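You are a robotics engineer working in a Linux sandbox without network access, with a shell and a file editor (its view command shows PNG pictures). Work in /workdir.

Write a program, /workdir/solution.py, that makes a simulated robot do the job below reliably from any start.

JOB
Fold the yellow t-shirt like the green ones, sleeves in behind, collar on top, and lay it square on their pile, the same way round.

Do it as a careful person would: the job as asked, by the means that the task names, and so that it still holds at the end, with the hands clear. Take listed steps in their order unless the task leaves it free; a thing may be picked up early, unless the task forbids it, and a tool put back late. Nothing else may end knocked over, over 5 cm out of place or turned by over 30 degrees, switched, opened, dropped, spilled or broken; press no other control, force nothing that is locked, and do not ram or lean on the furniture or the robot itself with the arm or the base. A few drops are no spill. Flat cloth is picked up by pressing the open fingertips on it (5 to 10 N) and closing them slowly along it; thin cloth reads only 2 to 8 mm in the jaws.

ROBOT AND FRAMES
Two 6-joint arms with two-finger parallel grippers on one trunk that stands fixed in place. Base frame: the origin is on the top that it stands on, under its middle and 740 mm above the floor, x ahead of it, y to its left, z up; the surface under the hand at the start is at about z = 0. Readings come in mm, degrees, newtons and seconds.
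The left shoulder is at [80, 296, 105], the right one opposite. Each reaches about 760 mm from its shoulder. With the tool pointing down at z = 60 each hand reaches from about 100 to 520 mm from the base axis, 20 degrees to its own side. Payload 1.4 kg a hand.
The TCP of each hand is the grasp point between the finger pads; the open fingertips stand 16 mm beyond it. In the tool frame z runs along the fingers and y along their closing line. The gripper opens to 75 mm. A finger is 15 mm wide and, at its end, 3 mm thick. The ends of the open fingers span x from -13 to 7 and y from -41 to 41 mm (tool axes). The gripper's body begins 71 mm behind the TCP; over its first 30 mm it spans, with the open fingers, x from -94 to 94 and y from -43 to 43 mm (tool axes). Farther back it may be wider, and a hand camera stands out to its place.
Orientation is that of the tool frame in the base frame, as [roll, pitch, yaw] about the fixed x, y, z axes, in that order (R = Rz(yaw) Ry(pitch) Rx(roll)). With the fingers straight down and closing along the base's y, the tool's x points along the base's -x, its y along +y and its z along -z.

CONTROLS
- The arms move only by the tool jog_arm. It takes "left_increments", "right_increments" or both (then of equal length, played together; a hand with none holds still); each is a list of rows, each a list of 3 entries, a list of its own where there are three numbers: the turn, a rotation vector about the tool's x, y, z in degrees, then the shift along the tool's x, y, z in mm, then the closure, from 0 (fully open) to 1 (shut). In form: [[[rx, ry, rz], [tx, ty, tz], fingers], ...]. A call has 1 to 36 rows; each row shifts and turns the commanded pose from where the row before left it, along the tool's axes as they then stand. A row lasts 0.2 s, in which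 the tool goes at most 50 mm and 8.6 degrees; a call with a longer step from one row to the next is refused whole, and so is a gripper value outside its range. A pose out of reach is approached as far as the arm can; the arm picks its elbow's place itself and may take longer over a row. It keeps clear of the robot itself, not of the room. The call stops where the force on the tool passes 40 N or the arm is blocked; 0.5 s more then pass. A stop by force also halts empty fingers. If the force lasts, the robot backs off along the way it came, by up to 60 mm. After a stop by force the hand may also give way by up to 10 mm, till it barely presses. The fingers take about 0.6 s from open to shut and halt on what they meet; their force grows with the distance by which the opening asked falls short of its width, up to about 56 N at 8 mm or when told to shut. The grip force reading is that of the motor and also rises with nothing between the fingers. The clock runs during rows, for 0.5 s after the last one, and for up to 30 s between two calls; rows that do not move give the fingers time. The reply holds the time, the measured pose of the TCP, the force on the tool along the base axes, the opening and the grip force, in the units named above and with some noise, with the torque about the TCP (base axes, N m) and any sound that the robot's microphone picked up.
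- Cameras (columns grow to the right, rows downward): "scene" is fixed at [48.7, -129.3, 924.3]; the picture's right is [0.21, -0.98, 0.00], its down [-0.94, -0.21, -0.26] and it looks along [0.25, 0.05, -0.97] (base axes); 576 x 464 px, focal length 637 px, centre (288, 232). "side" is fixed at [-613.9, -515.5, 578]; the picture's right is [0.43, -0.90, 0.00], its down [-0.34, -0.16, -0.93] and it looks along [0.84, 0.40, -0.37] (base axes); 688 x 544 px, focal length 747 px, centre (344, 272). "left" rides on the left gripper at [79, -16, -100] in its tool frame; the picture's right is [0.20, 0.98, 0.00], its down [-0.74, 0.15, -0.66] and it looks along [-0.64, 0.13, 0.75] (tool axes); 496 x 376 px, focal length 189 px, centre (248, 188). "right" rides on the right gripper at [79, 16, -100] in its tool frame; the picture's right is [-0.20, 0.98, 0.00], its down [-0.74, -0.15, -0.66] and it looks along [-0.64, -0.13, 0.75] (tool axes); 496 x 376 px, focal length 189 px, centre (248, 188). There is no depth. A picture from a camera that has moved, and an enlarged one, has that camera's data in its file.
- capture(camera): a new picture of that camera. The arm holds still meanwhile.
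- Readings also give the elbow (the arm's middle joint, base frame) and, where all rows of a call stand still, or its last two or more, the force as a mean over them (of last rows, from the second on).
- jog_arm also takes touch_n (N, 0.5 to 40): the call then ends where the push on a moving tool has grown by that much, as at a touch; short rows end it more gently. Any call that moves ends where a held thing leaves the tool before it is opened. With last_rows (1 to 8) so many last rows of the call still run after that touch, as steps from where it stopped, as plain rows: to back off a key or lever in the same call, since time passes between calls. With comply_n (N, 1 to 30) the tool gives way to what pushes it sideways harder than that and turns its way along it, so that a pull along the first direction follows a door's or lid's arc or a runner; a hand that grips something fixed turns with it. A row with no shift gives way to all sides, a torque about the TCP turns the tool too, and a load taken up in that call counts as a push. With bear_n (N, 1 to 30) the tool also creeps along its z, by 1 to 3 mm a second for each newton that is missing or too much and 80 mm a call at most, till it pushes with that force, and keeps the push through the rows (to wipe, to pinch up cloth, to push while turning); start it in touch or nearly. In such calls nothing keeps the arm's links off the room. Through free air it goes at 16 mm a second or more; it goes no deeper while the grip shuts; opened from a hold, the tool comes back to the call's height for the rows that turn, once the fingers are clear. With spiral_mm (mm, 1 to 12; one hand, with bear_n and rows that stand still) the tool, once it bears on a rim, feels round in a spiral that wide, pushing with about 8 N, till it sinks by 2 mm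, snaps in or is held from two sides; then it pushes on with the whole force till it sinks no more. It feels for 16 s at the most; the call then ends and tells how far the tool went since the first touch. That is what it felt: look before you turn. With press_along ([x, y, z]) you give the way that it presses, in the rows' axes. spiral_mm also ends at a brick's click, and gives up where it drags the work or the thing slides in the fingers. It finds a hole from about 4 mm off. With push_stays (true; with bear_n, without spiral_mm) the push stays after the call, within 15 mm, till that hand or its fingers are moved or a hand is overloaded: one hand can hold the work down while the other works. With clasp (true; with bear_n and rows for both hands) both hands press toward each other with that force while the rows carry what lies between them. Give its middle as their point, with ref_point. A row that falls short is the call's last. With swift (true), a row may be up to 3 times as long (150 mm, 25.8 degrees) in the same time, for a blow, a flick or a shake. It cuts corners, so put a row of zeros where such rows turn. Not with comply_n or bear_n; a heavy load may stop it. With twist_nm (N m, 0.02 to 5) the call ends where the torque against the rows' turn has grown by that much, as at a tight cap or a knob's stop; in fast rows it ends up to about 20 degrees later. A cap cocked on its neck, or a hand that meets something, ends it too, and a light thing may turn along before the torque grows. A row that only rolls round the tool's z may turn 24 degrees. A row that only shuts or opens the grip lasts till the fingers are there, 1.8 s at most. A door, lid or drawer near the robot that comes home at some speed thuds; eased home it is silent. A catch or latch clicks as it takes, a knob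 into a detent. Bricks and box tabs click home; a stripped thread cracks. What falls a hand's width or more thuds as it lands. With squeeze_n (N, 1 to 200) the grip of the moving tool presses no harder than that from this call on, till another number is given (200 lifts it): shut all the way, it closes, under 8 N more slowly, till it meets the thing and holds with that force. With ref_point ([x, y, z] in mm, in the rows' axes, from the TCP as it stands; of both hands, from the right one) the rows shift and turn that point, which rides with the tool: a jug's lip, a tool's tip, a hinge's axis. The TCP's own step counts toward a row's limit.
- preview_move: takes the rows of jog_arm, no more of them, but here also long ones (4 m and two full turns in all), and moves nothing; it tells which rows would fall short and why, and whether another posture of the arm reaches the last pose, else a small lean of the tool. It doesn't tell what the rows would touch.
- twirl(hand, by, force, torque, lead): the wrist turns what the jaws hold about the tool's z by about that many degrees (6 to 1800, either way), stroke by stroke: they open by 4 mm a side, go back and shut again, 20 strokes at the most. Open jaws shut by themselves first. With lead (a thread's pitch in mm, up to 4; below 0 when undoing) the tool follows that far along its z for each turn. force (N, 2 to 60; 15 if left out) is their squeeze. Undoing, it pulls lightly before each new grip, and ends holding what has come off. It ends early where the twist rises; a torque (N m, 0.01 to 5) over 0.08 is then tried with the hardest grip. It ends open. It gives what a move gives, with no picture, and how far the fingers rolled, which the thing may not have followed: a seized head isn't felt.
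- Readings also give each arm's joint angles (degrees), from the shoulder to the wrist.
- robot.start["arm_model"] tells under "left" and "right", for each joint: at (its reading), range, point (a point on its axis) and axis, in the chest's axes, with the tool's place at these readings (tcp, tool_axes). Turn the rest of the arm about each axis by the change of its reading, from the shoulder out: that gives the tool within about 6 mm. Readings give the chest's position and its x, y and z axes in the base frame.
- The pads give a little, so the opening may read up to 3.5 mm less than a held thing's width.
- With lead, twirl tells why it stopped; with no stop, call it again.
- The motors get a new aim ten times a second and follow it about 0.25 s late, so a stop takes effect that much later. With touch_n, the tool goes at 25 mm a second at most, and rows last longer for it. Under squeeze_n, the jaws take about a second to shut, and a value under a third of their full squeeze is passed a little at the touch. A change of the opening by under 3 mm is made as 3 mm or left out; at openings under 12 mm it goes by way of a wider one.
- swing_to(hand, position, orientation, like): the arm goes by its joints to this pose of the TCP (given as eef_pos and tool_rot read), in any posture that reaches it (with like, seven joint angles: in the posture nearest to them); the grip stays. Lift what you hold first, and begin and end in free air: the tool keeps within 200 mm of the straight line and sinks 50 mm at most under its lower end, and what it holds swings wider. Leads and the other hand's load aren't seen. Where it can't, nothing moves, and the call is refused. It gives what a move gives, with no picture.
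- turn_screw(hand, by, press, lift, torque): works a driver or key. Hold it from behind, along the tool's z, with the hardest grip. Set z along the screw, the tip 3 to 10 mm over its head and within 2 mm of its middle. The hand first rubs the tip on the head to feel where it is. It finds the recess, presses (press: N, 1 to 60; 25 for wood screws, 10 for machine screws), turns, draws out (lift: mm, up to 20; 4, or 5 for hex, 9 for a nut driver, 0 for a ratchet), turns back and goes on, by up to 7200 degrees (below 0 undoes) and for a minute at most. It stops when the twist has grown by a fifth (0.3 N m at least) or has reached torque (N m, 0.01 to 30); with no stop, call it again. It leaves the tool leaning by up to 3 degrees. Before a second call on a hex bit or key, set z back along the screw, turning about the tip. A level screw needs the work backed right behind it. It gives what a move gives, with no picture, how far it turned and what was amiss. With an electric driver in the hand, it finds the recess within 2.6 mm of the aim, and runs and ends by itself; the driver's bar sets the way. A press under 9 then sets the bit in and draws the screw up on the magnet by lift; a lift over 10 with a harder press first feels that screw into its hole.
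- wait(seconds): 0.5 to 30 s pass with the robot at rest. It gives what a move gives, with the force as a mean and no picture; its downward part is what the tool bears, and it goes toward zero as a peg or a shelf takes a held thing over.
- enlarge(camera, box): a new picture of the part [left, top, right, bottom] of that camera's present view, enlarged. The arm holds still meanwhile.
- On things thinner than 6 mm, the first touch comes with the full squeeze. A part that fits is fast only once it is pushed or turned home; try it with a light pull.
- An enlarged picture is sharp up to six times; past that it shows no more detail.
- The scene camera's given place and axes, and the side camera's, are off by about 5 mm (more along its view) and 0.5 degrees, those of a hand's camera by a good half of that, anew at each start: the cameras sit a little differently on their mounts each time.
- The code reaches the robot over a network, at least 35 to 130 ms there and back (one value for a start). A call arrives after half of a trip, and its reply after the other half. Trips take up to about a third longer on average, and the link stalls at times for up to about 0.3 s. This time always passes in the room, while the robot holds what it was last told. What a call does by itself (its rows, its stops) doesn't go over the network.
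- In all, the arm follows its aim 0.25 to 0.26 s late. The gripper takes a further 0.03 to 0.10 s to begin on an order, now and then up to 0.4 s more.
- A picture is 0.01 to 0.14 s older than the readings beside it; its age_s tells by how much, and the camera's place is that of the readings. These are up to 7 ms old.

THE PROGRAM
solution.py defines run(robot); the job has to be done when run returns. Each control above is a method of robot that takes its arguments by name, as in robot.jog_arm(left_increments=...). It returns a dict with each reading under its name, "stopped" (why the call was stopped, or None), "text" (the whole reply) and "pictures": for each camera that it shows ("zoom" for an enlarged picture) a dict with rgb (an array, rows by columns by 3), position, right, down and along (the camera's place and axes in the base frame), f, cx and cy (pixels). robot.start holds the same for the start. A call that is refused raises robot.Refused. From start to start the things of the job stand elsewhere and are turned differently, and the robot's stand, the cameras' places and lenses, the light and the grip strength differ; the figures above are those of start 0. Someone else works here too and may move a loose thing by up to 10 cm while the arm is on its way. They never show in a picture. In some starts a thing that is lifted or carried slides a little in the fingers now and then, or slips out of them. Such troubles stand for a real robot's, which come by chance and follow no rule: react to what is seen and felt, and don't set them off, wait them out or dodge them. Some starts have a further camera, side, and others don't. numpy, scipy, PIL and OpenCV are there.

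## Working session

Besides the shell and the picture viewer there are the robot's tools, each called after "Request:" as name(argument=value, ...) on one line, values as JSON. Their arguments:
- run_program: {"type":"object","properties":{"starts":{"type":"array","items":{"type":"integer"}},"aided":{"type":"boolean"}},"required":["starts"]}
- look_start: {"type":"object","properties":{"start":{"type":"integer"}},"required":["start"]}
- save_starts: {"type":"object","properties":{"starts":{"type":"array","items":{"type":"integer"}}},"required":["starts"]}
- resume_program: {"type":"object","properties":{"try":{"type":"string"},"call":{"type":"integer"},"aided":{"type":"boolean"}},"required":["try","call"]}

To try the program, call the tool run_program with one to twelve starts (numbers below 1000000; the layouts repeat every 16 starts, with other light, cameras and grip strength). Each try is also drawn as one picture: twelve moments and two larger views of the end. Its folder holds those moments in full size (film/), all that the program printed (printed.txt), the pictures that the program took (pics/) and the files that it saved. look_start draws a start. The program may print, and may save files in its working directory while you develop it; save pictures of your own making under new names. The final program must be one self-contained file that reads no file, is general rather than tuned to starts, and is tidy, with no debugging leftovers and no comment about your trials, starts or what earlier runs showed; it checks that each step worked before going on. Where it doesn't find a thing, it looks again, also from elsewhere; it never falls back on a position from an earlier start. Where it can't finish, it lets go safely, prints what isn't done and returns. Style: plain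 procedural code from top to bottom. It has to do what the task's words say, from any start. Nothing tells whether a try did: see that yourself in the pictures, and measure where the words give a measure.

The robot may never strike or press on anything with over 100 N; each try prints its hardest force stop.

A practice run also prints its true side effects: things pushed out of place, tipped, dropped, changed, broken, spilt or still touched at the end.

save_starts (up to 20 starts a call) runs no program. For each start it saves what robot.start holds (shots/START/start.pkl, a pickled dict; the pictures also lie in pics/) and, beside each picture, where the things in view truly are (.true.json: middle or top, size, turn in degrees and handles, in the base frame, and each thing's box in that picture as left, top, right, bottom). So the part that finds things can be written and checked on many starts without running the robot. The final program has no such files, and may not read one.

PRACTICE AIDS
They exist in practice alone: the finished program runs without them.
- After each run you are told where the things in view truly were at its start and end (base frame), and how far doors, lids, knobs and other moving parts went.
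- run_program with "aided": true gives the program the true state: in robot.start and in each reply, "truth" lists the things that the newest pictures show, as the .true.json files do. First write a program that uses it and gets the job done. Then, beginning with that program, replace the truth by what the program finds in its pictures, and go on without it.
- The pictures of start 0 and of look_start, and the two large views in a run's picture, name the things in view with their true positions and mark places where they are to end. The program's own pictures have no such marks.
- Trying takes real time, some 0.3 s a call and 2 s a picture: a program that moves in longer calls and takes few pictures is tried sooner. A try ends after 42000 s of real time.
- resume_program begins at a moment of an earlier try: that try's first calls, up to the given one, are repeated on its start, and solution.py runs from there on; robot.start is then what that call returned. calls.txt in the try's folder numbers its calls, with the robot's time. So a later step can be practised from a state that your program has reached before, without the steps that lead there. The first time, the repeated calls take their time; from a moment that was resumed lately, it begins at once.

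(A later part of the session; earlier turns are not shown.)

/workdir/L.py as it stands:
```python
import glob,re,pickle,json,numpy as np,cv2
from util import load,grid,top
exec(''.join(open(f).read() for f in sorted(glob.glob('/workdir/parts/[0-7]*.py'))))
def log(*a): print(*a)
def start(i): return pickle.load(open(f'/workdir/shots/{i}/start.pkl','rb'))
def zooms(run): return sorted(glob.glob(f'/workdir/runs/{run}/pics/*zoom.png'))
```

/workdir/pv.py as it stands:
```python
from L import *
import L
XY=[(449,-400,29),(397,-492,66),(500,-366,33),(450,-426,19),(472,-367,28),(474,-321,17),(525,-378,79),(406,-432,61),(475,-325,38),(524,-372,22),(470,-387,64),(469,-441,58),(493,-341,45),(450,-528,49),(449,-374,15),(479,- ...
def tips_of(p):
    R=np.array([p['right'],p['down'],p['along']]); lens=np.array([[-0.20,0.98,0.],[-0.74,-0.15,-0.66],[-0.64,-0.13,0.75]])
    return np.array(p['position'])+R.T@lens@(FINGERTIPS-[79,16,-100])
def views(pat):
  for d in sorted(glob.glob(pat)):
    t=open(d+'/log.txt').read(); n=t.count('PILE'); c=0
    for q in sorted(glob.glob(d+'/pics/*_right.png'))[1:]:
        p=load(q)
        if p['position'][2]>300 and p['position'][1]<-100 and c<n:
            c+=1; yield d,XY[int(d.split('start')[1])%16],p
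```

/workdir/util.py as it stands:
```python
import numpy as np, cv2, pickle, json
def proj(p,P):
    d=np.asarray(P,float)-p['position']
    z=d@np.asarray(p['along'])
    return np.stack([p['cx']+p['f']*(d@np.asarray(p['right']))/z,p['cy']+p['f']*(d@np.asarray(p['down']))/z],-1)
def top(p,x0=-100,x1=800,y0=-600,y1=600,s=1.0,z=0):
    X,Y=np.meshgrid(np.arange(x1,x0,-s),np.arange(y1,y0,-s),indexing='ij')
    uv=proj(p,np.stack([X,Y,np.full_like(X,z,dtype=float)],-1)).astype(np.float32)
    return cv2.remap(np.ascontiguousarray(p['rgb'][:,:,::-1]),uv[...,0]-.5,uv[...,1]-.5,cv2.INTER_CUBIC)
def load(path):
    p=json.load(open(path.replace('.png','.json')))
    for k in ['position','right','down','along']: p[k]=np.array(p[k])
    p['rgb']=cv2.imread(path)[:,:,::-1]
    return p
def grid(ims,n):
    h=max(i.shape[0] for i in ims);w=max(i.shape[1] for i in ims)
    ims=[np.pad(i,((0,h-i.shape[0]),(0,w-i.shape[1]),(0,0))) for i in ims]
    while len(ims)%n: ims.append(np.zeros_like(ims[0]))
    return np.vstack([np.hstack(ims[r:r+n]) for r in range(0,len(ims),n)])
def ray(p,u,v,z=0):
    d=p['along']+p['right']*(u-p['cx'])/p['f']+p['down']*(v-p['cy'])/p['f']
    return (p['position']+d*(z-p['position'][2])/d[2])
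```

```bash
cd /workdir && cat parts/60_fold.py parts/65_slide.py x_push.py; cat tp.py tq.py t.py
```

```text
# ---------------------------------------------------------------- folding
# The shirt lies face down. Its sides are folded in with their sleeves, and its shoulders are then laid on its hem.

CREASE, SHORT = 85.0, 20.0
FLIP_SPIN = {"left": 70.0, "right": -65.0}


def places_on(body, stations, offsets):
    """Places at stations along the body's middle line and offsets to the left of it."""
    return body["hem"] + np.stack(np.broadcast_arrays(stations, offsets), -1) @ frame_of(body["axis"])


def side_edge(shirt, body, side, stations):
    """How far from the body's middle line the cloth ends on one side (1 left of the axis, -1 right)."""
    return np.nan_to_num(side * edges_along(shirt["points"], body["hem"], body["axis"], stations)[:, int(side > 0)])


def hem_edge(shirt, body, offset):
    """The station at which the cloth begins, at an offset to the left of the body's middle line."""
    starts = edges_along(shirt["points"], body["hem"], -left_of(body["axis"]), np.array([-6.0, 0.0, 6.0]) - offset)[:, 0]
    return np.median(np.nan_to_num(starts))


def near_hem(shirt, body, side):
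    """The place on one side's edge that lies a finger's width from the hem: its station and its offset."""
    offset = side_edge(shirt, body, side, [28.0])[0]
    station = np.clip(hem_edge(shirt, body, side * (offset - 20.0)) + 18.0, 5.0, 60.0)
    return station, side_edge(shirt, body, side, [station])[0]


def on_sleeve(shirt, body, side):
    """The place on one sleeve's edge by which it takes the shoulder along: its station and its offset."""
    stations = np.arange(275.0, 345.0, 5.0)
    offsets = side_edge(shirt, body, side, stations)
    near_mast = np.maximum(140.0 - np.linalg.norm(places_on(body, stations, side * (offsets - 10.0)), axis=1), 0.0)
    best = np.argmax(offsets + 0.6 * stations - 5.0 * near_mast)
    return stations[best], offsets[best]


def draw_to_crease(robot, hands, crease, out, near):
    """Draws a held flap on until its fold lies on the crease's places; each hand minds the places this near to it."""
    for first in (True, False, False):
        shirt = shirt_in(scene_picture(robot), least=0.05)
        past = reach_past(shirt, crease, out) if shirt else np.full(len(crease), np.nan)
        more = {}
        for hand in hands:
            mine = np.isfinite(past) & (np.abs((crease - aim[hand][:2]) @ left_of(out)) < near)
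            more[hand] = np.clip(2.0 * np.median(past[mine]), -8.0, 36.0) if mine.sum() > 3 else SHORT * first
        log("  past", last["time"], np.nan_to_num(past[::2], nan=99).round().astype(int).tolist(), np.round(list(more.values())))  # DEV
        if not first and max(more.values()) < 8.0:
            break
        if not carry(robot, {h: [changed(aim[h], aim[h][:2] - more[h] * out, aim[h][2] - 8.0 * first)] for h in hands}, 80.0, rest=1):
            return False
    return True


def to_fold_in(shirt, body, side):
    """The places on one side's edge by which it has to be folded in: hand -> (station, offset)."""
    stations = np.arange(15.0, body["length"] - 30.0, 5.0)
    offsets = side_edge(shirt, body, side, stations)
    excess = offsets - CREASE
    log("STRIP", last["time"], side, offsets[::4].round().astype(int).tolist(), excess.max().round())  # DEV
    if np.percentile(excess, 30.0) > 40.0:
        return {"left": near_hem(shirt, body, side), "right": on_sleeve(shirt, body, side)}
    k = np.argmax(excess)
    return {"left" if stations[k] < 200.0 else "right": (stations[k], offsets[k])} if excess[k] > 18.0 else {}


def fold_in(robot, body, side, places):
    """Folds one side's edge in over the back. places: hand -> (station, offset) on that edge."""
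    out = side * left_of(body["axis"])
    wishes = {h: (places_on(body, station, side * (offset - 20.0)), heading(out), 30.0) for h, (station, offset) in places.items()}
    held = take_hold(robot, grips_for(wishes), {hand: -out for hand in places}, dict.fromkeys(places, 20.0))
    if held is None:
        return
    routes = {}
    for hand, (station, offset) in places.items():
        hold, depth = held[hand]
        beyond = offset - CREASE
        step = max(2.0 * (beyond - depth) - SHORT * (1.0 if station < 200.0 else 1.8), beyond + 10.0)
        routes[hand] = arc(hand, hold, -step * out, 18.0 if station < 200.0 else 22.0, 0.42, 30.0)
    stations = np.arange(20.0, 380.0, 10.0)
    if carry(robot, routes, 140.0) and draw_to_crease(robot, places, places_on(body, stations, side * CREASE), out, 110.0):
        let_go(robot, {hand: -18.0 * out for hand in places}, gap=20.0)


def fold_sides(robot, shirt, body):
    """Folds both sides with their sleeves in behind. Returns the strip as it is seen, or None if it is not straight."""
    for folds_left in range(5, -1, -1):
        side, places = max(((side, to_fold_in(shirt, body, side)) for side in (-1.0, 1.0)), key=lambda wish: len(wish[1]))
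        if not places or not folds_left:
            break
        fold_in(robot, body, side, places)
        shirt = look(robot)
    stations = np.arange(200.0, 370.0, 10.0)
    width = np.median(side_edge(shirt, body, -1.0, stations) + side_edge(shirt, body, 1.0, stations))
    return shirt if not places and width > FOLDED[1] - 36.0 else None


def corner_ways(axis, degrees):
    """For each hand the way out of its corner of the collar's end, so far round from the axis toward that hand."""
    aside = -np.sign(left_of(axis) @ ALONG) * left_of(axis)
    return {hand: toward(degrees) @ [axis, side * aside] for hand, side in SIDE.items()}


def take_corners(robot, corners, ways, depths, lean=0.0, least=0.0, aside=0.0):
    """Pinches two corners (hand -> corner), each along its way out; the left hand makes room for the right.

    With the hands leaned outward, their outer fingers scoop up the lowest layer too."""
    held = {}
    for hand in SIDE:
        grips = grips_for({hand: (corners[hand] - depths[hand] * ways[hand], heading(ways[hand]), 0.0)}, 2.0)
        grips = grips and {hand: within_reach(hand, tipped(hand, grips[hand], ways[hand], lean))[0]}
        hold = take_hold(robot, grips, {hand: -ways[hand]}, {hand: depths[hand]}, depths[hand] + 16.0, least, aside)
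        if hold is None:
            return None
        held[hand] = hold[hand][0]
        if hand == "left" and not carry(robot, {hand: [changed(held[hand], z=20.0, tilt=50.0)]}, 200.0):
            return None
    return held


def fold_over(robot, strip, body):
    """Lifts the strip by its shoulders, which draws the hem within easy reach, and lays them on the hem's corners.

    Returns for each hand the place on its side's edge that lies a finger's width from the hem; None if it has failed."""
    axis, across = body["axis"], left_of(body["axis"])
    corners = {hand: end_of(strip, way) for hand, way in corner_ways(axis, 65.0).items()}
    held = take_corners(robot, {h: corners[h] + 10.0 * (axis + s * across) for h, s in SIDE.items()}, corner_ways(axis, 45.0), dict.fromkeys(SIDE, 22.0))
    if held is None:
        return None

    def routes_by(*steps):
        return leaned_apart({h: [carried(h, hold, hold[:2] + step - 3.0 * SIDE[h] * across, z, turn=share * FLIP_SPIN[h]) for step, z, share in steps]
                             for h, hold in held.items()})

    if not carry(robot, routes_by((0.0, 40.0, 0.0), (10.0 * axis, 120.0, 0.25), (10.0 * axis, 200.0, 0.45)), 170.0):
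        return None
    show("  lifted")  # DEV
    shirt = shirt_in(scene_picture(robot), least=0.05) or strip
    lower = {"hem": places_on(body, np.mean([hem_edge(shirt, body, offset) for offset in (-45.0, 0.0, 45.0)]), 0.0), "axis": axis}
    stations = np.arange(20.0, 90.0, 10.0)
    middle = 0.5 * np.median(side_edge(shirt, lower, 1.0, stations) - side_edge(shirt, lower, -1.0, stations))
    step = places_on(lower, 10.0, middle) - np.mean(list(corners.values()), axis=0)
    hems = {h: places_on(lower, *np.multiply(near_hem(shirt, lower, -s), [1.0, -s])) for h, s in SIDE.items()}
    log("HALF", last["time"], round(lower["hem"] @ OUT), round(middle), (frame_of(axis) @ step).round(), [((c - body["hem"]) @ frame_of(axis).T).round() for c in corners.values()], [((v[:2] - body["hem"]) @ frame_of(axis).T).round() for v in held.values()], [near_hem(shirt, lower, s) for s in (-1., 1.)])  # DEV
    laying = ((170.0, 200.0, 0.55), (85.0, 135.0, 0.8), (25.0, 70.0, 1.0), (0.0, 36.0, 1.0))
    if not set_down(robot, routes_by(*[(step + back * axis, z, share) for back, z, share in laying]), 170.0):
        return None
    show("  half")  # DEV
    let_go(robot, {hand: 22.0 * way for hand, way in corner_ways(-axis, 35.0).items()}, gap=20.0)
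    return hems


def fold_up(robot, shirt, body):
    """Folds the flat shirt. Returns how it is seen then, with its box and its hem's corners; None if it is not neat."""
    shirt = fold_sides(robot, shirt, body)
    if shirt is None:
        return None
    for _ in range(2):
        hems = fold_over(robot, shirt, body)
        shirt = look(robot)
        box = box_of(shirt, -body["axis"])
        boxed(box)  # DEV
        if box["size"][0] < body["length"] - 30.0:
            break
    neat = (np.abs(box["size"] - FOLDED + [8.0, 4.0]) < [24.0, 26.0]).all() and box["fill"] > 0.88 and box["out"] < 20.0
    return {**shirt, **box, "hems": hems} if hems and (neat or room["lenient"]) else None


# ---------------------------------------------------------------- bringing the pile within reach
# A pile that stands too far off for the left hand is slid nearer with two fingertips, and put back afterwards.
# It runs straight when it is pushed square to an edge, or by a corner along its diagonal.

FAR, NEAR = 786.0, 764.0
STRAIGHT = np.array([0.0, 36.0, 90.0])
FINGER_WEDGE = 0.35


def left_reach(middle, axis):
    """How far the left hand has to reach to lay a shirt on a pile that stands so."""
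    return max(reach("left", middle + np.array(place) @ frame_of(axis)) for place in ((-105.0, 62.0), (75.0, 62.0)))


def push_for(middle, axis, step, lead):
    """How to slide a pile by a step, with the fingertips leading by about so many degrees: a cost and the first touch."""
    way, frame = unit(step), frame_of(axis)
    beside, line = np.outer([27.0, -27.0], left_of(way)), frame @ way + 1e-6
    a, b = middle + beside + np.outer(((-0.5 * np.sign(line) * FOLDED - beside @ frame.T) / line).max(1), way)
    leads, rolls, flips = np.array([(k, roll, flip) for k in np.arange(-35.0, 26.0, 5.0) for roll in np.arange(-18.0, 19.0, 3.0) for flip in (0.0, 180.0)]).T
    turns = Rot.from_euler("ZXY", np.stack([np.full(len(leads), heading(a - b) - 90.0), rolls, -leads], 1), degrees=True)
    axes = (turns * Rot.from_rotvec(np.outer(flips, UP), degrees=True)).as_matrix() @ DOWN
    poses = [pose_of("right", np.array([*(0.5 * (a + b) + shift), 20.0]), axes, max(opening(np.linalg.norm(a - b)), 0.0))
             for shift in (-20.0 * way, -50.0 * way, step)]
    cost = np.abs(lead - leads) + 0.15 * np.minimum(leads + 15.0, 0.0) ** 2 + 0.25 * rolls ** 2 + 0.02 * np.abs(poses[0][:, 5])
    cost -= 20.0 * np.minimum(np.min([slack("right", some) for some in poses], axis=0), 0.0)
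    return cost.min(), poses[0][np.argmin(cost)]


def steps_home(middle, home):
    """The two pushes, square to its edges, that bring the pile back, in their better order; and their cost."""
    steps = [way * ((home["middle"] - middle) @ way) for way in frame_of(home["axis"])]
    steps = [step for step in steps if np.linalg.norm(step) > 14.0]
    orders = [(sum(push_for(middle + sum(order[:k]), home["axis"], step, 15.0)[0] for k, step in enumerate(order)), order)
              for order in (steps, steps[::-1])]
    return min(orders, key=lambda order: order[0])


def step_nearer(pile):
    """The step by which the pile is best slid nearer."""
    middle, axis, found = pile["middle"], pile["axis"], []
    for way in toward(heading(axis) + STRAIGHT).T:
        step = way * next((k for k in np.arange(20.0, 400.0, 10.0) if left_reach(middle + k * way, axis) < NEAR), 400.0)
        cost = push_for(middle, axis, step, 5.0)[0] + 3.0 * steps_home(middle + step, pile)[0]
        found.append((cost + 0.5 * np.linalg.norm(step) + 3.0 * max(255.0 - reach("right", middle + step), 0.0), step))
    return min(found, key=lambda f: f[0])[1]


def slide_pile(robot, middle, axis, step, lead):
    """Slides the pile by a step and returns where that has put its middle.

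    The fingertips feel for the table and then keep just above it, at the lowest shirt."""
    touch = push_for(middle, axis, step, lead)[1]
    axes, way = axes_of("right", touch)[0], unit(step)
    front = 9.0 + PILE_TOP * max(FINGER_WEDGE + axes[:2, 2] @ way / axes[2, 2], 0.0)
    run_up, length = front + 28.0, np.linalg.norm(step) - front

    def at(along, z, lag=0.0):
        return pose_of("right", np.array([*(touch[:2] + along * way), z]) + lag, axes, touch[6])

    if not move(robot, {"right": route_to("right", at(-run_up, 40.0), 130.0)}, speed=300.0):
        return middle
    lag = np.append(0.5 * (aim["right"] - measured("right"))[:2], 0.0)
    move(robot, {"right": [at(-run_up, -8.0, lag)]}, speed=50.0)
    show("  felt", ["right"])  # DEV
    height, lag[2] = min(measured("right")[2], 16.0) + 3.0, 2.0
    stations = np.linspace(15.0 - run_up, length, int((length + run_up) / 20.0) + 1)
    for along in [-run_up, *stations]:
        if not move(robot, {"right": [at(along, height, lag)]}, speed=120.0):
            break
        log("   ", round(along), (measured("right") - at(along, height))[:6].round().astype(int).tolist(), lag.round(), np.round(last["right_force"]))  # DEV
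        off = (at(along, height) - measured("right"))[:3]
        lag = np.clip(lag + 0.6 * off + min(off[2] + 2.0, 0.0) * UP, -22.0, 22.0)
    along = (measured("right") - touch)[:2] @ way
    log("  slid", round(along + front), "of", round(length + front), "front", round(front), "lead", round(-np.degrees(np.arctan(axes[:2, 2] @ way / axes[2, 2]))), measured("right")[:3].round())  # DEV
    move(robot, {"right": [at(along - 25.0, 30.0), at(along - 25.0, 130.0)]})
    return middle + max(along + front, 0.0) * way


def run(robot):
    get_ready(robot)
    home = find_pile(robot)
    step = step_nearer(home)
    log("STEP", step.round())
    middle = slide_pile(robot, home["middle"], home["axis"], step, 5.0)
    middle = find_pile(robot, middle)["middle"]
    for step in steps_home(middle, home)[1]:
        log("STEP", step.round())
        middle = slide_pile(robot, middle, home["axis"], step, 20.0)
        look_from(robot, view_of(middle))
    let_go(robot)
from L import *
from pv import XY
import sys,time
box={'middle':spot(213,240),'axis':OUT,'size':np.array([216.,186])}
ways=corner_ways(OUT,CORNER); held={}
for h,s in SIDE.items():
    c=spot(213-s*93,300); g=grips_for({h:(c-42*ways[h],heading(ways[h]),0.0)},4.0)[h]; g=within_reach(h,tipped(h,g,ways[h],18.))[0]; held[h]=changed(g,closure=1.0); aim[h]=held[h]
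aim['left']=changed(aim['left'],z=22.,tilt=50.)
print({h:v.round().tolist() for h,v in held.items()}, arms_apart(aim['left'],aim['right']), slack('right',held['right']))
for a in sys.argv[1:]:
    k=int(a.rstrip('n')); x,y,hd=XY[k]; p={'middle':np.array([x,y],float),'axis':toward(hd)}
    if a.endswith('n'): p['middle']=p['middle']+step_nearer(p)
    r=laying_routes(held,box,p['middle'],p['axis'],PILE_TOP); q=plan_paths(r,200.)
    print(a,p['middle'].round(),round(left_reach(p['middle'],p['axis'])),[slack(h,np.array(r[h][1:])).round().astype(int).tolist() for h in SIDE],'path',[slack(h,q[h]).min().round(1) for h in SIDE],'arms',arms_apart(q['left'],q['right']).min().round(),len(q['left']),[round(reach('left',v)) for v in r['left'][5:]])
    if arms_apart(q['left'],q['right']).min()<25 or len(q['left'])>45:
        for h in SIDE: print('    ',np.array(r[h])[:,3:6].round().astype(int).tolist())
from L import *
from pv import XY
import time
for k in range(16):
    x,y,hd=XY[k]; p={'middle':np.array([x,y],float),'axis':toward(hd)}
    if left_reach(p['middle'],p['axis'])<FAR-12: continue
    s=step_nearer(p); out=''; m=p['middle']
    for st,ld in [(s,5.)]+[(q,15.) for q in steps_home(m+s,p)[1]]:
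        c,q=push_for(m,p['axis'],st,ld); ax=axes_of('right',q)[0]; m=m+st
        out+=f' | {np.linalg.norm(st):.0f}@{wrap(heading(st)-hd):.0f} c{c:.0f} {q[:2].round().astype(int).tolist()} lead {np.degrees(np.arctan2(ax[:2,2]@unit(st),-ax[2,2])):.0f} dz {ax[2,1]*75*(1-q[6]):.0f}'
    print(k,round(left_reach(p['middle'],p['axis'])),(p['middle']+s).round(),out.replace(', ',','))
from mock import *
import sys,time
PILE+= [[493,-341,-45],[450,-528,-41],[449,-374,-75],[479,-364,-40]]
def S(run,k): return load(sorted(glob.glob(f'/workdir/runs/{run}/pics/*zoom.png'))[k])
def poly_pic(m,pts):
    from util import proj
    p=dict(m.start['pictures']['scene']); p={k:(np.array(v) if k in('position','right','down','along') else v) for k,v in p.items()}
    q0=m.g['remounted'](p,m.g['room']['scene error']); im=np.full(p['rgb'].shape,(215,180,130),np.uint8); cv2.fillPoly(im,[proj(q0,[[*q,0] for q in pts]).astype(np.int32)],(200,170,70)); p['rgb']=im; return p
def green_pic(m,p,i,yellow=False):
    from util import proj
    p={k:(np.array(v) if k in('position','right','down','along') else v) for k,v in p.items()}
    H=m.g['HALF_TOP']; o=np.vstack([H,(H*[1,-1])[::-1]]); d=m.g['toward'](PILE[i][2]+90); F=np.array([d,[-d[1],d[0]]]); im=np.full(p['rgb'].shape,(215,180,130),np.uint8)
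    for q,c in ((o,(200,170,70) if yellow else (120,160,120)),(np.array([[-30,-30],[-30,30],[-70,30],[-70,-30]]),(50,70,120))):
        cv2.fillPoly(im,[proj(p,np.c_[q@F+PILE[i][:2],np.full(len(q),40)]).astype(np.int32)],c)
    p['rgb']=im; return p
class M(Mock):
    def capture(s,camera):
        r=dict(s.r); g=s.g
        if camera=='scene':
            import inspect; st=inspect.stack(); names=[f.function for f in st]; j=[16,17,18,19,21,22,24,26][s.i%8]
            loc=lambda n: st[names.index(n)].frame.f_locals
            if 'spread_out' in names:
                k=s.k; s.k+=1; fs=sorted(glob.glob(f'/workdir/runs/018_start{j}/pics/*_scene.png'))
                p=g['remounted'](load(fs[min(k,3)+1]),g['scene_error'](load(fs[0]))-g['room']['scene error']); s.flat=p; s.n=0
            elif 'fold_up' in names:
                b=loc('fold_up')['body']; P=lambda l: poly_pic(s,[b['hem']+b['axis']*v+g['left_of'](b['axis'])*u for v,u in l])
                if 'fold_sides' in names:
                    e=8*('draw_to_crease' in names)
                    p=P(((0,155),(0,-78-e),(420,-85-e),(420,100),(370,190),(290,200),(270,155))) if s.n==0 else P(((0,78+e),(0,-78),(420,-85),(420,85+e)))
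                    s.n+=not e
                elif 'fold_over' in names: p=P(((108,84),(108,-84),(400,-88),(400,88)))
                else: p=P(((112,88),(95,57),(110,30),(110,-30),(95,-57),(112,-88),(315,-88),(315,88)))
            else: p=s.start['pictures']['scene']
        elif camera=='right' and s.r['right_eef_pos'][2]>100: p=green_pic(s,hand_pic(s,camera),s.i,'laid' in open('log.txt').read())
        else: p=hand_pic(s,camera)
        r['pictures']={camera:p}; return r
    def enlarge(s,camera,box): return dict(s.r)
def go(i):
    os.makedirs(f'/tmp/m{i}',exist_ok=True); os.chdir(f'/tmp/m{i}'); open('log.txt','w').close()
    g={}; exec(compile(open('/workdir/solution.py').read(),'solution.py','exec'),g); m=M(i); m.g=g; m.i=i; m.k=0; t=time.time(); g['run'](m); print('==',i,'T',m.r['time'],'cpu',round(time.time()-t,1)); return open('log.txt').read()
if __name__=='__main__':
    for i in sys.argv[2:]:
        print('\n'.join(l[:250] for l in go(int(i)).split('\n') if any(k in l for k in sys.argv[1].split(','))))
```

```bash
cd /workdir && cat parts/*.py x_push.py > solution.py && python -c "import ast;ast.parse(open('solution.py').read())" && python tq.py
```

```text
1 895 [ 368. -355.]  | 140@36 c38 [426,-630] lead -20 dz 6 | 82@-90 c0 [265,-309] lead 15 dz -0 | 113@-180 c21 [498,-266] lead -5 dz 0
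3 780 [ 443. -407.]  | 20@90 c32 [487,-533] lead -20 dz 3 | 20@-90 c1 [407,-300] lead 15 dz 0
6 860 [ 483. -287.]  | 100@36 c137 [585,-506] lead -36 dz 11 | 81@-180 c33 [508,-156] lead -15 dz -3 | 59@-90 c0 [356,-345] lead 15 dz 0
7 830 [ 397. -363.]  | 70@36 c18 [423,-572] lead -10 dz 3 | 57@180 c13 [462,-245] lead 5 dz -3 | 41@-90 c3 [271,-357] lead 15 dz -3
9 777 [ 517. -353.]  | 20@90 c82 [566,-477] lead -25 dz 11 | 20@-90 c1 [474,-249] lead 15 dz -0
10 815 [ 407. -356.]  | 70@90 c69 [572,-437] lead -30 dz 0 | 70@-90 c0 [306,-307] lead 15 dz 0
11 852 [ 367. -377.]  | 120@90 c100 [565,-501] lead -35 dz 0 | 120@-90 c1 [271,-318] lead 15 dz 0
13 909 [ 314. -410.]  | 180@90 c136 [535,-602] lead -36 dz 11 | 180@-90 c1 [229,-336] lead 15 dz 0
```

Request:
run_program(starts=[65,70,71,74,75,77], aided=true)

```text
start 65: the program ran to its end; ended at 67 s after 48 calls; force stops 0; side effects: none; picture: runs/034_start65/film.png
truly, at the start (base frame, mm): yellow stamped t-shirt middle [228.0, -173.0, 30.0], its own corners (two of the hem, then the upper outer ends) [[195.0, -189.0, 2.0], [161.0, -141.0, 2.0], [174.0, -181.0, 23.0], [252.0, -148.0, 2.0]], the middle of its top edge [207.0, -104.0, 2.0], 21% lying open; folded green t-shirt middle [397.0, -492.0, 31.0], turned -24.0 degrees; folded green t-shirt middle [397.0, -480.0, 10.0], turned -27.0 degrees
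truly, at the end (base frame, mm): yellow stamped t-shirt middle [228.0, -173.0, 30.0], its own corners (two of the hem, then the upper outer ends) [[195.0, -189.0, 2.0], [161.0, -141.0, 2.0], [174.0, -181.0, 23.0], [252.0, -148.0, 2.0]], the middle of its top edge [207.0, -104.0, 2.0], 21% lying open; folded green t-shirt middle [384.0, -452.0, 10.0], turned -24.0 degrees; folded green t-shirt middle [396.0, -458.0, 31.0], turned -24.0 degrees

start 70: the program ran to its end; ended at 30 s after 18 calls; force stops 0; side effects: none; picture: runs/034_start70/film.png
truly, at the start (base frame, mm): yellow stamped t-shirt middle [228.0, -173.0, 30.0], its own corners (two of the hem, then the upper outer ends) [[195.0, -189.0, 2.0], [161.0, -141.0, 2.0], [174.0, -181.0, 23.0], [252.0, -148.0, 2.0]], the middle of its top edge [207.0, -104.0, 2.0], 21% lying open; folded green t-shirt middle [525.0, -378.0, 31.0], turned -11.0 degrees; folded green t-shirt middle [524.0, -370.0, 10.0], turned -14.0 degrees
truly, at the end (base frame, mm): yellow stamped t-shirt middle [228.0, -173.0, 30.0], its own corners (two of the hem, then the upper outer ends) [[195.0, -189.0, 2.0], [161.0, -141.0, 2.0], [174.0, -181.0, 23.0], [252.0, -148.0, 2.0]], the middle of its top edge [207.0, -104.0, 2.0], 21% lying open; folded green t-shirt middle [526.0, -378.0, 31.0], turned -11.0 degrees; folded green t-shirt middle [525.0, -370.0, 10.0], turned -14.0 degrees

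start 71: the program ran to its end; ended at 56 s after 39 calls; force stops 0; side effects: none; picture: runs/034_start71/film.png
truly, at the start (base frame, mm): yellow stamped t-shirt middle [228.0, -173.0, 30.0], its own corners (two of the hem, then the upper outer ends) [[195.0, -189.0, 2.0], [161.0, -141.0, 2.0], [174.0, -181.0, 23.0], [252.0, -148.0, 2.0]], the middle of its top edge [207.0, -104.0, 2.0], 21% lying open; folded green t-shirt middle [406.0, -432.0, 31.0], turned -29.0 degrees; folded green t-shirt middle [404.0, -417.0, 10.0], turned -31.0 degrees
truly, at the end (base frame, mm): yellow stamped t-shirt middle [228.0, -173.0, 30.0], its own corners (two of the hem, then the upper outer ends) [[195.0, -189.0, 2.0], [161.0, -141.0, 2.0], [174.0, -181.0, 23.0], [252.0, -148.0, 2.0]], the middle of its top edge [207.0, -104.0, 2.0], 21% lying open; folded green t-shirt middle [402.0, -404.0, 31.0], turned -28.0 degrees; folded green t-shirt middle [404.0, -401.0, 10.0], turned -31.0 degrees

start 74: the program ran to its end; ended at 40 s after 30 calls; force stops 0; side effects: none; picture: runs/034_start74/film.png
truly, at the start (base frame, mm): yellow stamped t-shirt middle [228.0, -173.0, 30.0], its own corners (two of the hem, then the upper outer ends) [[195.0, -189.0, 2.0], [161.0, -141.0, 2.0], [174.0, -181.0, 23.0], [252.0, -148.0, 2.0]], the middle of its top edge [207.0, -104.0, 2.0], 21% lying open; folded green t-shirt middle [470.0, -387.0, 31.0], turned -26.0 degrees; folded green t-shirt middle [469.0, -374.0, 10.0], turned -28.0 degrees
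truly, at the end (base frame, mm): yellow stamped t-shirt middle [228.0, -173.0, 30.0], its own corners (two of the hem, then the upper outer ends) [[195.0, -189.0, 2.0], [161.0, -141.0, 2.0], [174.0, -181.0, 23.0], [252.0, -148.0, 2.0]], the middle of its top edge [207.0, -104.0, 2.0], 21% lying open; folded green t-shirt middle [456.0, -382.0, 31.0], turned -29.0 degrees; folded green t-shirt middle [458.0, -368.0, 10.0], turned -27.0 degrees

start 75: the program ran to its end; ended at 50 s after 37 calls; force stops 0; side effects: none; picture: runs/034_start75/film.png
truly, at the start (base frame, mm): yellow stamped t-shirt middle [228.0, -173.0, 30.0], its own corners (two of the hem, then the upper outer ends) [[195.0, -189.0, 2.0], [161.0, -141.0, 2.0], [174.0, -181.0, 23.0], [252.0, -148.0, 2.0]], the middle of its top edge [207.0, -104.0, 2.0], 21% lying open; folded green t-shirt middle [469.0, -441.0, 31.0], turned -32.0 degrees; folded green t-shirt middle [468.0, -425.0, 10.0], turned -35.0 degrees
truly, at the end (base frame, mm): yellow stamped t-shirt middle [228.0, -173.0, 30.0], its own corners (two of the hem, then the upper outer ends) [[195.0, -189.0, 2.0], [161.0, -141.0, 2.0], [174.0, -181.0, 23.0], [252.0, -148.0, 2.0]], the middle of its top edge [207.0, -104.0, 2.0], 21% lying open; folded green t-shirt middle [443.0, -437.0, 31.0], turned -35.0 degrees; folded green t-shirt middle [443.0, -413.0, 10.0], turned -34.0 degrees

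start 77: the program ran to its end; ended at 51 s after 41 calls; force stops 0; side effects: none; picture: runs/034_start77/film.png
truly, at the start (base frame, mm): yellow stamped t-shirt middle [228.0, -173.0, 30.0], its own corners (two of the hem, then the upper outer ends) [[195.0, -189.0, 2.0], [161.0, -141.0, 2.0], [174.0, -181.0, 23.0], [252.0, -148.0, 2.0]], the middle of its top edge [207.0, -104.0, 2.0], 21% lying open; folded green t-shirt middle [450.0, -528.0, 31.0], turned -41.0 degrees; folded green t-shirt middle [453.0, -515.0, 10.0], turned -43.0 degrees
truly, at the end (base frame, mm): yellow stamped t-shirt middle [228.0, -173.0, 30.0], its own corners (two of the hem, then the upper outer ends) [[195.0, -189.0, 2.0], [161.0, -141.0, 2.0], [174.0, -181.0, 23.0], [252.0, -148.0, 2.0]], the middle of its top edge [207.0, -104.0, 2.0], 21% lying open; folded green t-shirt middle [429.0, -515.0, 31.0], turned -43.0 degrees; folded green t-shirt middle [432.0, -500.0, 10.0], turned -44.0 degrees
```

```bash
cd /workdir && for k in 65 70 71 74 75 77; do echo == $k; grep -v "^    \|corner" runs/034_start$k/log.txt | grep -v truth | cut -c1-150; done
```

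```text
== 65
   green [397.0, -492.0, 31.0] 66.0 0
   green [397.0, -480.0, 10.0] 63.0 0
PILE 6.5 [ 428.8 -489.1   66.7    0.5   -6.1    6.1] 1.5 False
PILE 11.1 [ 396.4 -499.5   67.7   -2.2    1.1   16.8] 1.6 True
PILE 14.2 [ 400.3 -489.1   67.3   -0.4    0.5   18.8] 1.9 True
STEP [-32. 136.]
  felt 18.6 r [446,-682,10,25,-5,31] e[-1,12,18] gap 54.7
  slid 137 of 140 front 38 lead -20 [ 410. -530.   14.]
   green [382.0, -399.0, 31.0] 63.0 0
PILE 31.0 [ 384.8 -384.5   65.2    0.5    0.5   21.3] 1.7 True
   green [389.0, -402.0, 10.0] 61.0 0
PILE 33.8 [ 383.7 -393.2   65.5   -0.6    0.6   18.9] 1.7 True
STEP [-32. -76.]
  felt 38.6 r [449,-234,5,-10,-17,-55] e[0,3,13] gap 54.7
  slid 81 of 82 front 9 lead 20 [ 408. -336.    8.]
   green [366.0, -445.0, 31.0] 67.0 0
   green [376.0, -449.0, 10.0] 66.0 0
STEP [ 48. -20.]
  felt 54.4 r [204,-405,1,-5,2,-13] e[-3,3,9] gap 52.3
  slid 55 of 52 front 20 lead 5 [ 281. -439.    6.]
   green [396.0, -458.0, 31.0] 66.0 0
   green [384.0, -452.0, 10.0] 66.0 0
== 70
   green [525.0, -378.0, 31.0] 79.0 0
   green [524.0, -370.0, 10.0] 76.0 0
PILE 6.7 [ 534.2 -380.1   80.5   -0.6    1.9   15.1] 1.8 True
PILE 8.9 [ 522.9 -384.8   80.8   -1.3    3.4   16.3] 1.7 True
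PILE 11.7 [ 540.5 -381.    80.4   -0.8   -0.     7.4] 2.0 True
STEP [-49.  99.]
REACH right -3.3 [ 642. -584.   -8.   47.   -8.   40.    0.]
  felt 15.5 r [637,-572,25,46,-8,40] e[-5,12,33] gap 53.6
STOP stopped in row 1 (right hand): the arm was blocked (hand on something outside); the commanded pose is now the measured one [] [([642.0, -575.0, 2
  slid -26 of 110 front 52 lead -36 [ 642. -575.   25.]
   green [526.0, -378.0, 31.0] 79.0 0
   green [525.0, -370.0, 10.0] 76.0 0
PILE 23.6 [ 535.3 -372.7   80.5    0.7    0.9    7.2] 2.1 True
PILE 26.3 [ 541.  -380.9   80.9   -0.6   -0.3    4.3] 2.0 True
== 71
   green [406.0, -432.0, 31.0] 61.0 0
   green [404.0, -417.0, 10.0] 59.0 0
PILE 6.7 [ 397.8 -431.5   61.9    0.5    2.6   15.8] 2.8 True
PILE 11.2 [ 404.4 -444.    62.    -1.4    1.6    9.6] 1.8 True
PILE 13.9 [ 408.4 -431.6   61.6    0.9    0.9   11.2] 2.0 True
STEP [-9. 69.]
  felt 17.9 r [435,-628,6,14,-9,39] e[1,8,14] gap 54.3
  slid 68 of 70 front 34 lead -15 [ 421. -537.    9.]
   green [402.0, -404.0, 31.0] 62.0 0
   green [404.0, -401.0, 10.0] 59.0 0
PILE 26.9 [ 403.5 -412.1   63.1   -1.     1.1   14. ] 2.1 True
PILE 29.6 [ 402.1 -406.2   62.9   -0.2    1.3   16.8] 2.1 True
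STEP [ -9. -17.]
  felt 33.6 r [476,-250,1,-4,-9,-53] e[-13,1,9] gap 54.3
  slid 15 of 19 front 16 lead 10 [ 468. -288.    2.]
STEP [15. -8.]
  felt 45.8 r [263,-347,4,19,-4,16] e[-3,2,12] gap 53.6
  slid 17 of 18 front 9 lead 20 [ 302. -370.    8.]
== 74
   green [470.0, -387.0, 31.0] 64.0 0
   green [469.0, -374.0, 10.0] 62.0 0
PILE 6.5 [ 476.2 -383.2   64.1    0.1    1.7   16.4] 1.8 True
PILE 9.5 [ 477.5 -384.6   64.1   -0.1    1.4   15.8] 1.8 True
STEP [-72.  35.]
REACH right -2.8 [ 649. -470.   -8.   40.    0.   11.    0.]
  felt 13.0 r [643,-464,13,40,1,11] e[-7,6,21] gap 53.6
  slid 82 of 80 front 46 lead -30 [ 547. -418.   18.]
   green [440.0, -369.0, 31.0] 65.0 0
PILE 23.2 [ 453.1 -369.1   65.    -0.6    0.6   10.3] 1.6 True
   green [454.0, -366.0, 10.0] 63.0 0
PILE 25.8 [ 445.5 -366.7   65.    -0.3    1.7   13.7] 1.8 True
STEP [ 33. -16.]
  felt 29.4 r [313,-300,4,18,-8,25] e[-4,2,12] gap 53.4
  slid 37 of 37 front 9 lead 20 [ 369. -330.    9.]
   green [456.0, -382.0, 31.0] 61.0 0
   green [458.0, -368.0, 10.0] 63.0 0
== 75
   green [469.0, -441.0, 31.0] 58.0 0
PILE 6.5 [ 472.9 -441.    60.9   -0.3   -1.1   12.6] 2.0 True
PILE 8.9 [ 456.2 -442.    61.1   -0.5    1.    18.8] 1.7 True
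   green [468.0, -425.0, 10.0] 55.0 0
PILE 11.8 [ 465.3 -439.8   61.    -0.2   -0.2   17.4] 1.7 True
STEP [-114.   63.]
REACH right -6.5 [ 637. -535.   -8.   44.   -4.    6.    0.]
STOP stopped in row 5 (right hand): the arm was blocked (hand on something outside); the commanded pose is now the measured one [] [([633.0, -534.0, 2
  felt 16.9 r [633,-534,21,44,-3,5] e[0,0,0] gap 54.6
  slid 126 of 130 front 51 lead -35 [ 498. -458.   24.]
   green [397.0, -405.0, 31.0] 61.0 0
   green [414.0, -396.0, 10.0] 57.0 0
PILE 29.0 [ 397.8 -404.3   63.7   -1.    -0.5   17.7] 2.0 True
PILE 31.9 [ 395.7 -404.1   63.8   -0.9   -0.2   18.9] 2.0 True
STEP [ 68. -38.]
  felt 35.7 r [270,-330,3,18,-6,20] e[-3,4,11] gap 54.2
  slid 77 of 78 front 9 lead 20 [ 357. -381.    8.]
   green [443.0, -437.0, 31.0] 55.0 0
== 77
PILE 6.5 [ 476.  -512.3   48.8    4.    -4.7   49.7] 1.8 True
   green [450.0, -528.0, 31.0] 49.0 0
   green [453.0, -515.0, 10.0] 47.0 0
PILE 8.9 [ 450.  -539.1   50.    -1.8   -2.5   27. ] 2.0 True
PILE 11.7 [ 447.5 -518.7   49.8    1.6   -2.    32.3] 2.4 True
STEP [-130.  110.]
REACH right -9.8 [ 597. -647.   -8.   47.   -2.    8.    0.]
STOP stopped in row 5 (right hand): the arm was blocked (hand on something outside); the commanded pose is now the measured one [] [([598.0, -642.0, 2
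  felt 16.4 r [598,-642,27,47,-1,8] e[1,1,1] gap 53.9
  slid 167 of 170 front 51 lead -35 [ 445. -516.   23.]
   green [356.0, -453.0, 31.0] 48.0 0
   green [377.0, -458.0, 10.0] 45.0 0
PILE 29.4 [ 350.5 -453.    48.    -0.9   -0.9   27.3] 2.2 True
PILE 32.1 [ 354.2 -443.2   47.8    0.8   -1.4   28.8] 2.1 True
STEP [ 92. -78.]
  felt 35.7 r [243,-346,1,17,-8,24] e[-4,3,9] gap 54.2
  slid 120 of 120 front 9 lead 20 [ 354. -441.    5.]
   green [429.0, -515.0, 31.0] 47.0 0
   green [432.0, -500.0, 10.0] 46.0 0
```

```bash
cd /workdir && for d in runs/030_*; do echo "$d: $(grep -h 'left behind\|FINAL\|FAULT' $d/log.txt | tr '\n' '|' | cut -c1-170) $(grep -h '  raised' $d/log.txt | grep -o 'gap [0-9.]*' | tr '\n' ' ')"; done; cat bs.py; cat sv2.py; cat L.py ed.py
```

```text
runs/030_start48:   left behind 34.0|FINAL [-17.  25.] -20 [291. 200.]|FAULT the t-shirt is not the same way round as the others| gap 4.5 gap 4.5 
runs/030_start49:   left behind -35.0|FINAL [5. 4.] -20 [185. 219.]|FAULT the t-shirt is not folded neatly to the size of the others| gap 5.3 gap 6.1 
runs/030_start52:  
runs/030_start55:   left behind 5.0|FINAL [ 11. -11.] -5 [213. 188.]|FAULT None| gap 6.5 gap 4.0 
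runs/030_start58:   left behind -37.0|FINAL [7. 5.] -4 [206. 216.]|FAULT the t-shirt is not folded neatly to the size of the others| gap 3.4 gap 3.4 
runs/030_start59:   left behind -60.0|FINAL [-12.  10.] 13 [204. 192.]|FAULT the t-shirt does not lie square on the pile| gap 4.2 gap 4.4 
from sv2 import *
import sys
def stages(d):
    """pack, raised, hung (right cam), laid (right cam), views after"""
    k=d.split('start')[1]; b=d[5:8]; fs=scenes(b,k); out=[]
    if 'raised' not in open(d+'/log.txt').read(): return None
    for f in fs[-3:]: out.append(cv2.resize(tt(load(f),50,390,40,400,1.1),(290,300)))
    n=int(fs[-1].split('/')[-1][:3]); rs=[f for f in sorted(glob.glob(d+'/pics/*_right.png')) if int(f.split('/')[-1][:3])>n]
    for f in rs[:2]: out.append(cv2.resize(cv2.imread(f)[:260,80:420],(330,300)))
    vs=[f for f in rs[2:]]
    for f in (vs[:1]+vs[-1:]):
        im=cv2.imread(f); h=cv2.cvtColor(im,cv2.COLOR_BGR2HSV).astype(int); m=(im[...,0].astype(int)>im[...,2]+12)&(h[...,1]>70)&(h[...,2]>40); m[240:]=0
        y,x=(np.median(np.nonzero(m),axis=1) if m.sum()>5 else (150,150)); x=int(np.clip(x,85,410)); y=int(np.clip(y,85,290))
        out.append(cv2.resize(im[y-85:y+85,x-85:x+85],(300,300),interpolation=cv2.INTER_CUBIC))
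    while len(out)<7: out.append(np.zeros((300,300,3),np.uint8))
    cv2.putText(out[0],k,(3,20),0,0.7,(0,0,255),2)
    r=np.hstack(out); return cv2.resize(r,(2000,280))
if __name__=='__main__':
    rows=[stages(f'runs/{sys.argv[1]}_start{k}') for k in sys.argv[2:]]
    cv2.imwrite('v/a.png',np.vstack([r for r in rows if r is not None]))
import sys,glob,re,json
from util import *
OUT=np.array([.70,.714]); AL=np.array([.714,-.70])
def tt(p,t0,t1,n0,n1,s=1.25,z=8):
    N,T=np.meshgrid(np.arange(n1,n0,-s),np.arange(t0,t1,s),indexing='ij')
    P=np.concatenate([N[...,None]*OUT+T[...,None]*AL,np.full(N.shape+(1,),z)],-1)
    uv=proj(p,P).astype(np.float32)
    return cv2.remap(np.ascontiguousarray(p['rgb'][:,:,::-1]),uv[...,0]-.5,uv[...,1]-.5,cv2.INTER_CUBIC)
def scenes(b,k): return [f for f in sorted(glob.glob(f'runs/{b}_start{k}/pics/*_scene.png')) if '/000_' not in f]
def sheet(b,ks,idx=None,cols=8,box=(-40,480,-40,520),s=2.2,out='v/a.png'):
    rows=[]
    for k in ks:
        fs=scenes(b,k); sel=fs if idx is None else [fs[i] if -len(fs)<=i<len(fs) else None for i in idx]
        ims=[]
        for f in sel:
            if f is None: ims.append(np.zeros((10,10,3),np.uint8)); continue
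            im=tt(load(f),*box,s); cv2.putText(im,f'{k} '+f.split('/')[-1][:3],(3,14),0,0.5,(0,0,255),1); ims.append(im)
        while idx is None and len(ims)%cols: ims.append(np.zeros((10,10,3),np.uint8))
        rows+=ims
    cv2.imwrite(out,grid(rows,cols))
import glob,re,pickle,json,numpy as np,cv2
from util import load,grid,top
exec(''.join(open(f).read() for f in sorted(glob.glob('/workdir/parts/[0-7]*.py'))))
def log(*a): print(*a)
def start(i): return pickle.load(open(f'/workdir/shots/{i}/start.pkl','rb'))
def zooms(run): return sorted(glob.glob(f'/workdir/runs/{run}/pics/*zoom.png'))
import re
def sub(path, old, new, count=1):
    s=open(path).read(); assert old in s, (path, old[:60]); open(path,'w').write(s.replace(old,new,count))
def subdef(path, name, new):
    s=open(path).read(); m=re.search(r'^def '+name+r'\(.*?(?=^def |^[A-Z_]+ = |^# ---|\Z)', s, re.S|re.M); assert m, name
    tail='\n\n' if m.end()<len(s) else ''
    open(path,'w').write(s[:m.start()]+(new.strip('\n')+'\n'+tail if new else '')+s[m.end():])
A,H,S,P,SP,F,ST,J=['parts/'+n+'.py' for n in '10_arm 20_hands 30_sight 40_pile 50_spread 60_fold 70_stack 80_job'.split()]
```

```bash
cd /workdir && python tp.py 0 2 5 9 15 1n 6n 7n 10n 11n 13n 2>&1 | cut -c1-260
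```

```text
{'left': [320.0, 96.0, 4.0, 17.0, -5.0, -74.0, 1.0], 'right': [394.0, 24.0, 4.0, 13.0, 19.0, -9.0, 1.0]} [71.87972931] [15.68578512]
0 [ 449. -400.] 746 [[11, 23, 36, 59, 6, 6, 9, 7, 5], [34, 4, 3, 3, 2, 2, 1, 7, 12]] path [np.float64(4.9), np.float64(0.7)] arms 77.0 35 [748, 747, 741, 741, 742]
2 [ 500. -366.] 743 [[11, 23, 36, 65, 11, 11, 14, 11, 8], [34, 4, 3, 2, 4, 2, 2, 16, 11]] path [np.float64(8.1), np.float64(1.0)] arms 77.0 34 [745, 744, 738, 738, 740]
5 [ 474. -321.] 714 [[11, 23, 36, 59, 46, 58, 49, 12, 11], [34, 4, 3, 1, 2, 3, 1, 5, 17]] path [np.float64(10.1), np.float64(0.8)] arms 77.0 32 [663, 663, 678, 696, 707]
9 [ 524. -372.] 777 [[11, 23, 36, 69, 5, 3, 3, 4, 1], [34, 4, 3, 3, 6, 2, 4, 15, 2]] path [np.float64(1.0), np.float64(0.7)] arms 75.0 34 [740, 740, 750, 764, 772]
15 [ 479. -364.] 767 [[11, 23, 36, 49, 5, 3, 3, 18, 28], [34, 4, 3, 3, 5, 2, 1, 3, 1]] path [np.float64(4.6), np.float64(1.0)] arms 72.0 36 [770, 769, 740, 720, 712]
1n [ 368. -355.] 755 [[11, 23, 36, 34, 5, 11, 37, 35, 8], [34, 4, 3, 2, 3, 15, 3, 4, 4]] path [np.float64(3.9), np.float64(0.5)] arms -39.0 72 [758, 756, 704, 663, 643]
     [[50, -5, -74], [64, 4, -45], [72, 16, -5], [72, 20, -6], [68, 36, -13], [92, -4, -8], [88, 4, -7], [80, 16, -30], [72, 28, -71], [52, 32, -100]]
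     [[13, 19, -9], [28, 28, -21], [32, 52, -58], [40, 48, -49], [40, 44, -53], [40, -52, 55], [36, -44, 55], [16, 44, -84], [0, 24, -89], [-4, 16, -83]]
6n [ 483. -287.] 760 [[11, 23, 36, 34, 4, 2, 6, 17, 6], [34, 4, 3, 2, 11, 5, 3, 8, 3]] path [np.float64(3.3), np.float64(0.3)] arms 33.0 37 [763, 761, 707, 664, 643]
7n [ 397. -363.] 761 [[11, 23, 36, 38, 3, 3, 26, 26, 16], [34, 4, 3, 1, 2, 2, 2, 5, 5]] path [np.float64(4.5), np.float64(0.6)] arms 38.0 37 [764, 762, 716, 680, 664]
10n [ 407. -356.] 764 [[11, 23, 36, 38, 4, 3, 15, 28, 15], [34, 4, 3, 2, 5, 2, 2, 4, 4]] path [np.float64(1.1), np.float64(0.9)] arms -32.0 72 [767, 765, 717, 680, 662]
     [[50, -5, -74], [64, 4, -45], [72, 16, -5], [72, 20, -6], [72, 32, -10], [96, 4, -6], [92, 12, -5], [72, 24, -35], [56, 32, -79], [56, 24, -95]]
     [[13, 19, -9], [28, 28, -21], [32, 52, -58], [40, 48, -49], [36, 44, -57], [40, -52, 55], [32, 52, -65], [16, 44, -83], [4, 28, -85], [0, 16, -81]]
11n [ 367. -377.] 760 [[11, 23, 36, 38, 5, 4, 22, 26, 16], [34, 4, 3, 3, 2, 2, 3, 9, 3]] path [np.float64(3.2), np.float64(0.8)] arms -37.0 72 [763, 761, 716, 680, 664]
     [[50, -5, -74], [64, 4, -45], [72, 16, -5], [72, 20, -6], [72, 32, -10], [96, -8, -9], [88, 0, -7], [72, 20, -34], [56, 32, -78], [56, 24, -94]]
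     [[13, 19, -9], [28, 28, -21], [32, 52, -58], [40, 48, -49], [44, 44, -49], [40, -52, 55], [40, 56, -57], [16, 44, -83], [4, 24, -84], [-4, 16, -80]]
13n [ 314. -410.] 761 [[11, 23, 36, 40, 4, 20, 33, 30, 23], [34, 4, 3, 1, 14, 31, 1, 4, 2]] path [np.float64(3.3), np.float64(0.4)] arms -42.0 72 [764, 762, 721, 690, 676]
     [[50, -5, -74], [64, 4, -45], [72, 16, -5], [72, 20, -6], [72, 28, -9], [96, -8, -8], [96, -8, 7], [84, -4, -26], [76, 28, -66], [80, 24, -83]]
     [[13, 19, -9], [28, 28, -21], [32, 52, -58], [40, 48, -49], [48, 40, -43], [44, -44, 55], [52, 36, -34], [12, 40, -87], [0, 32, -86], [-8, 16, -81]]
```

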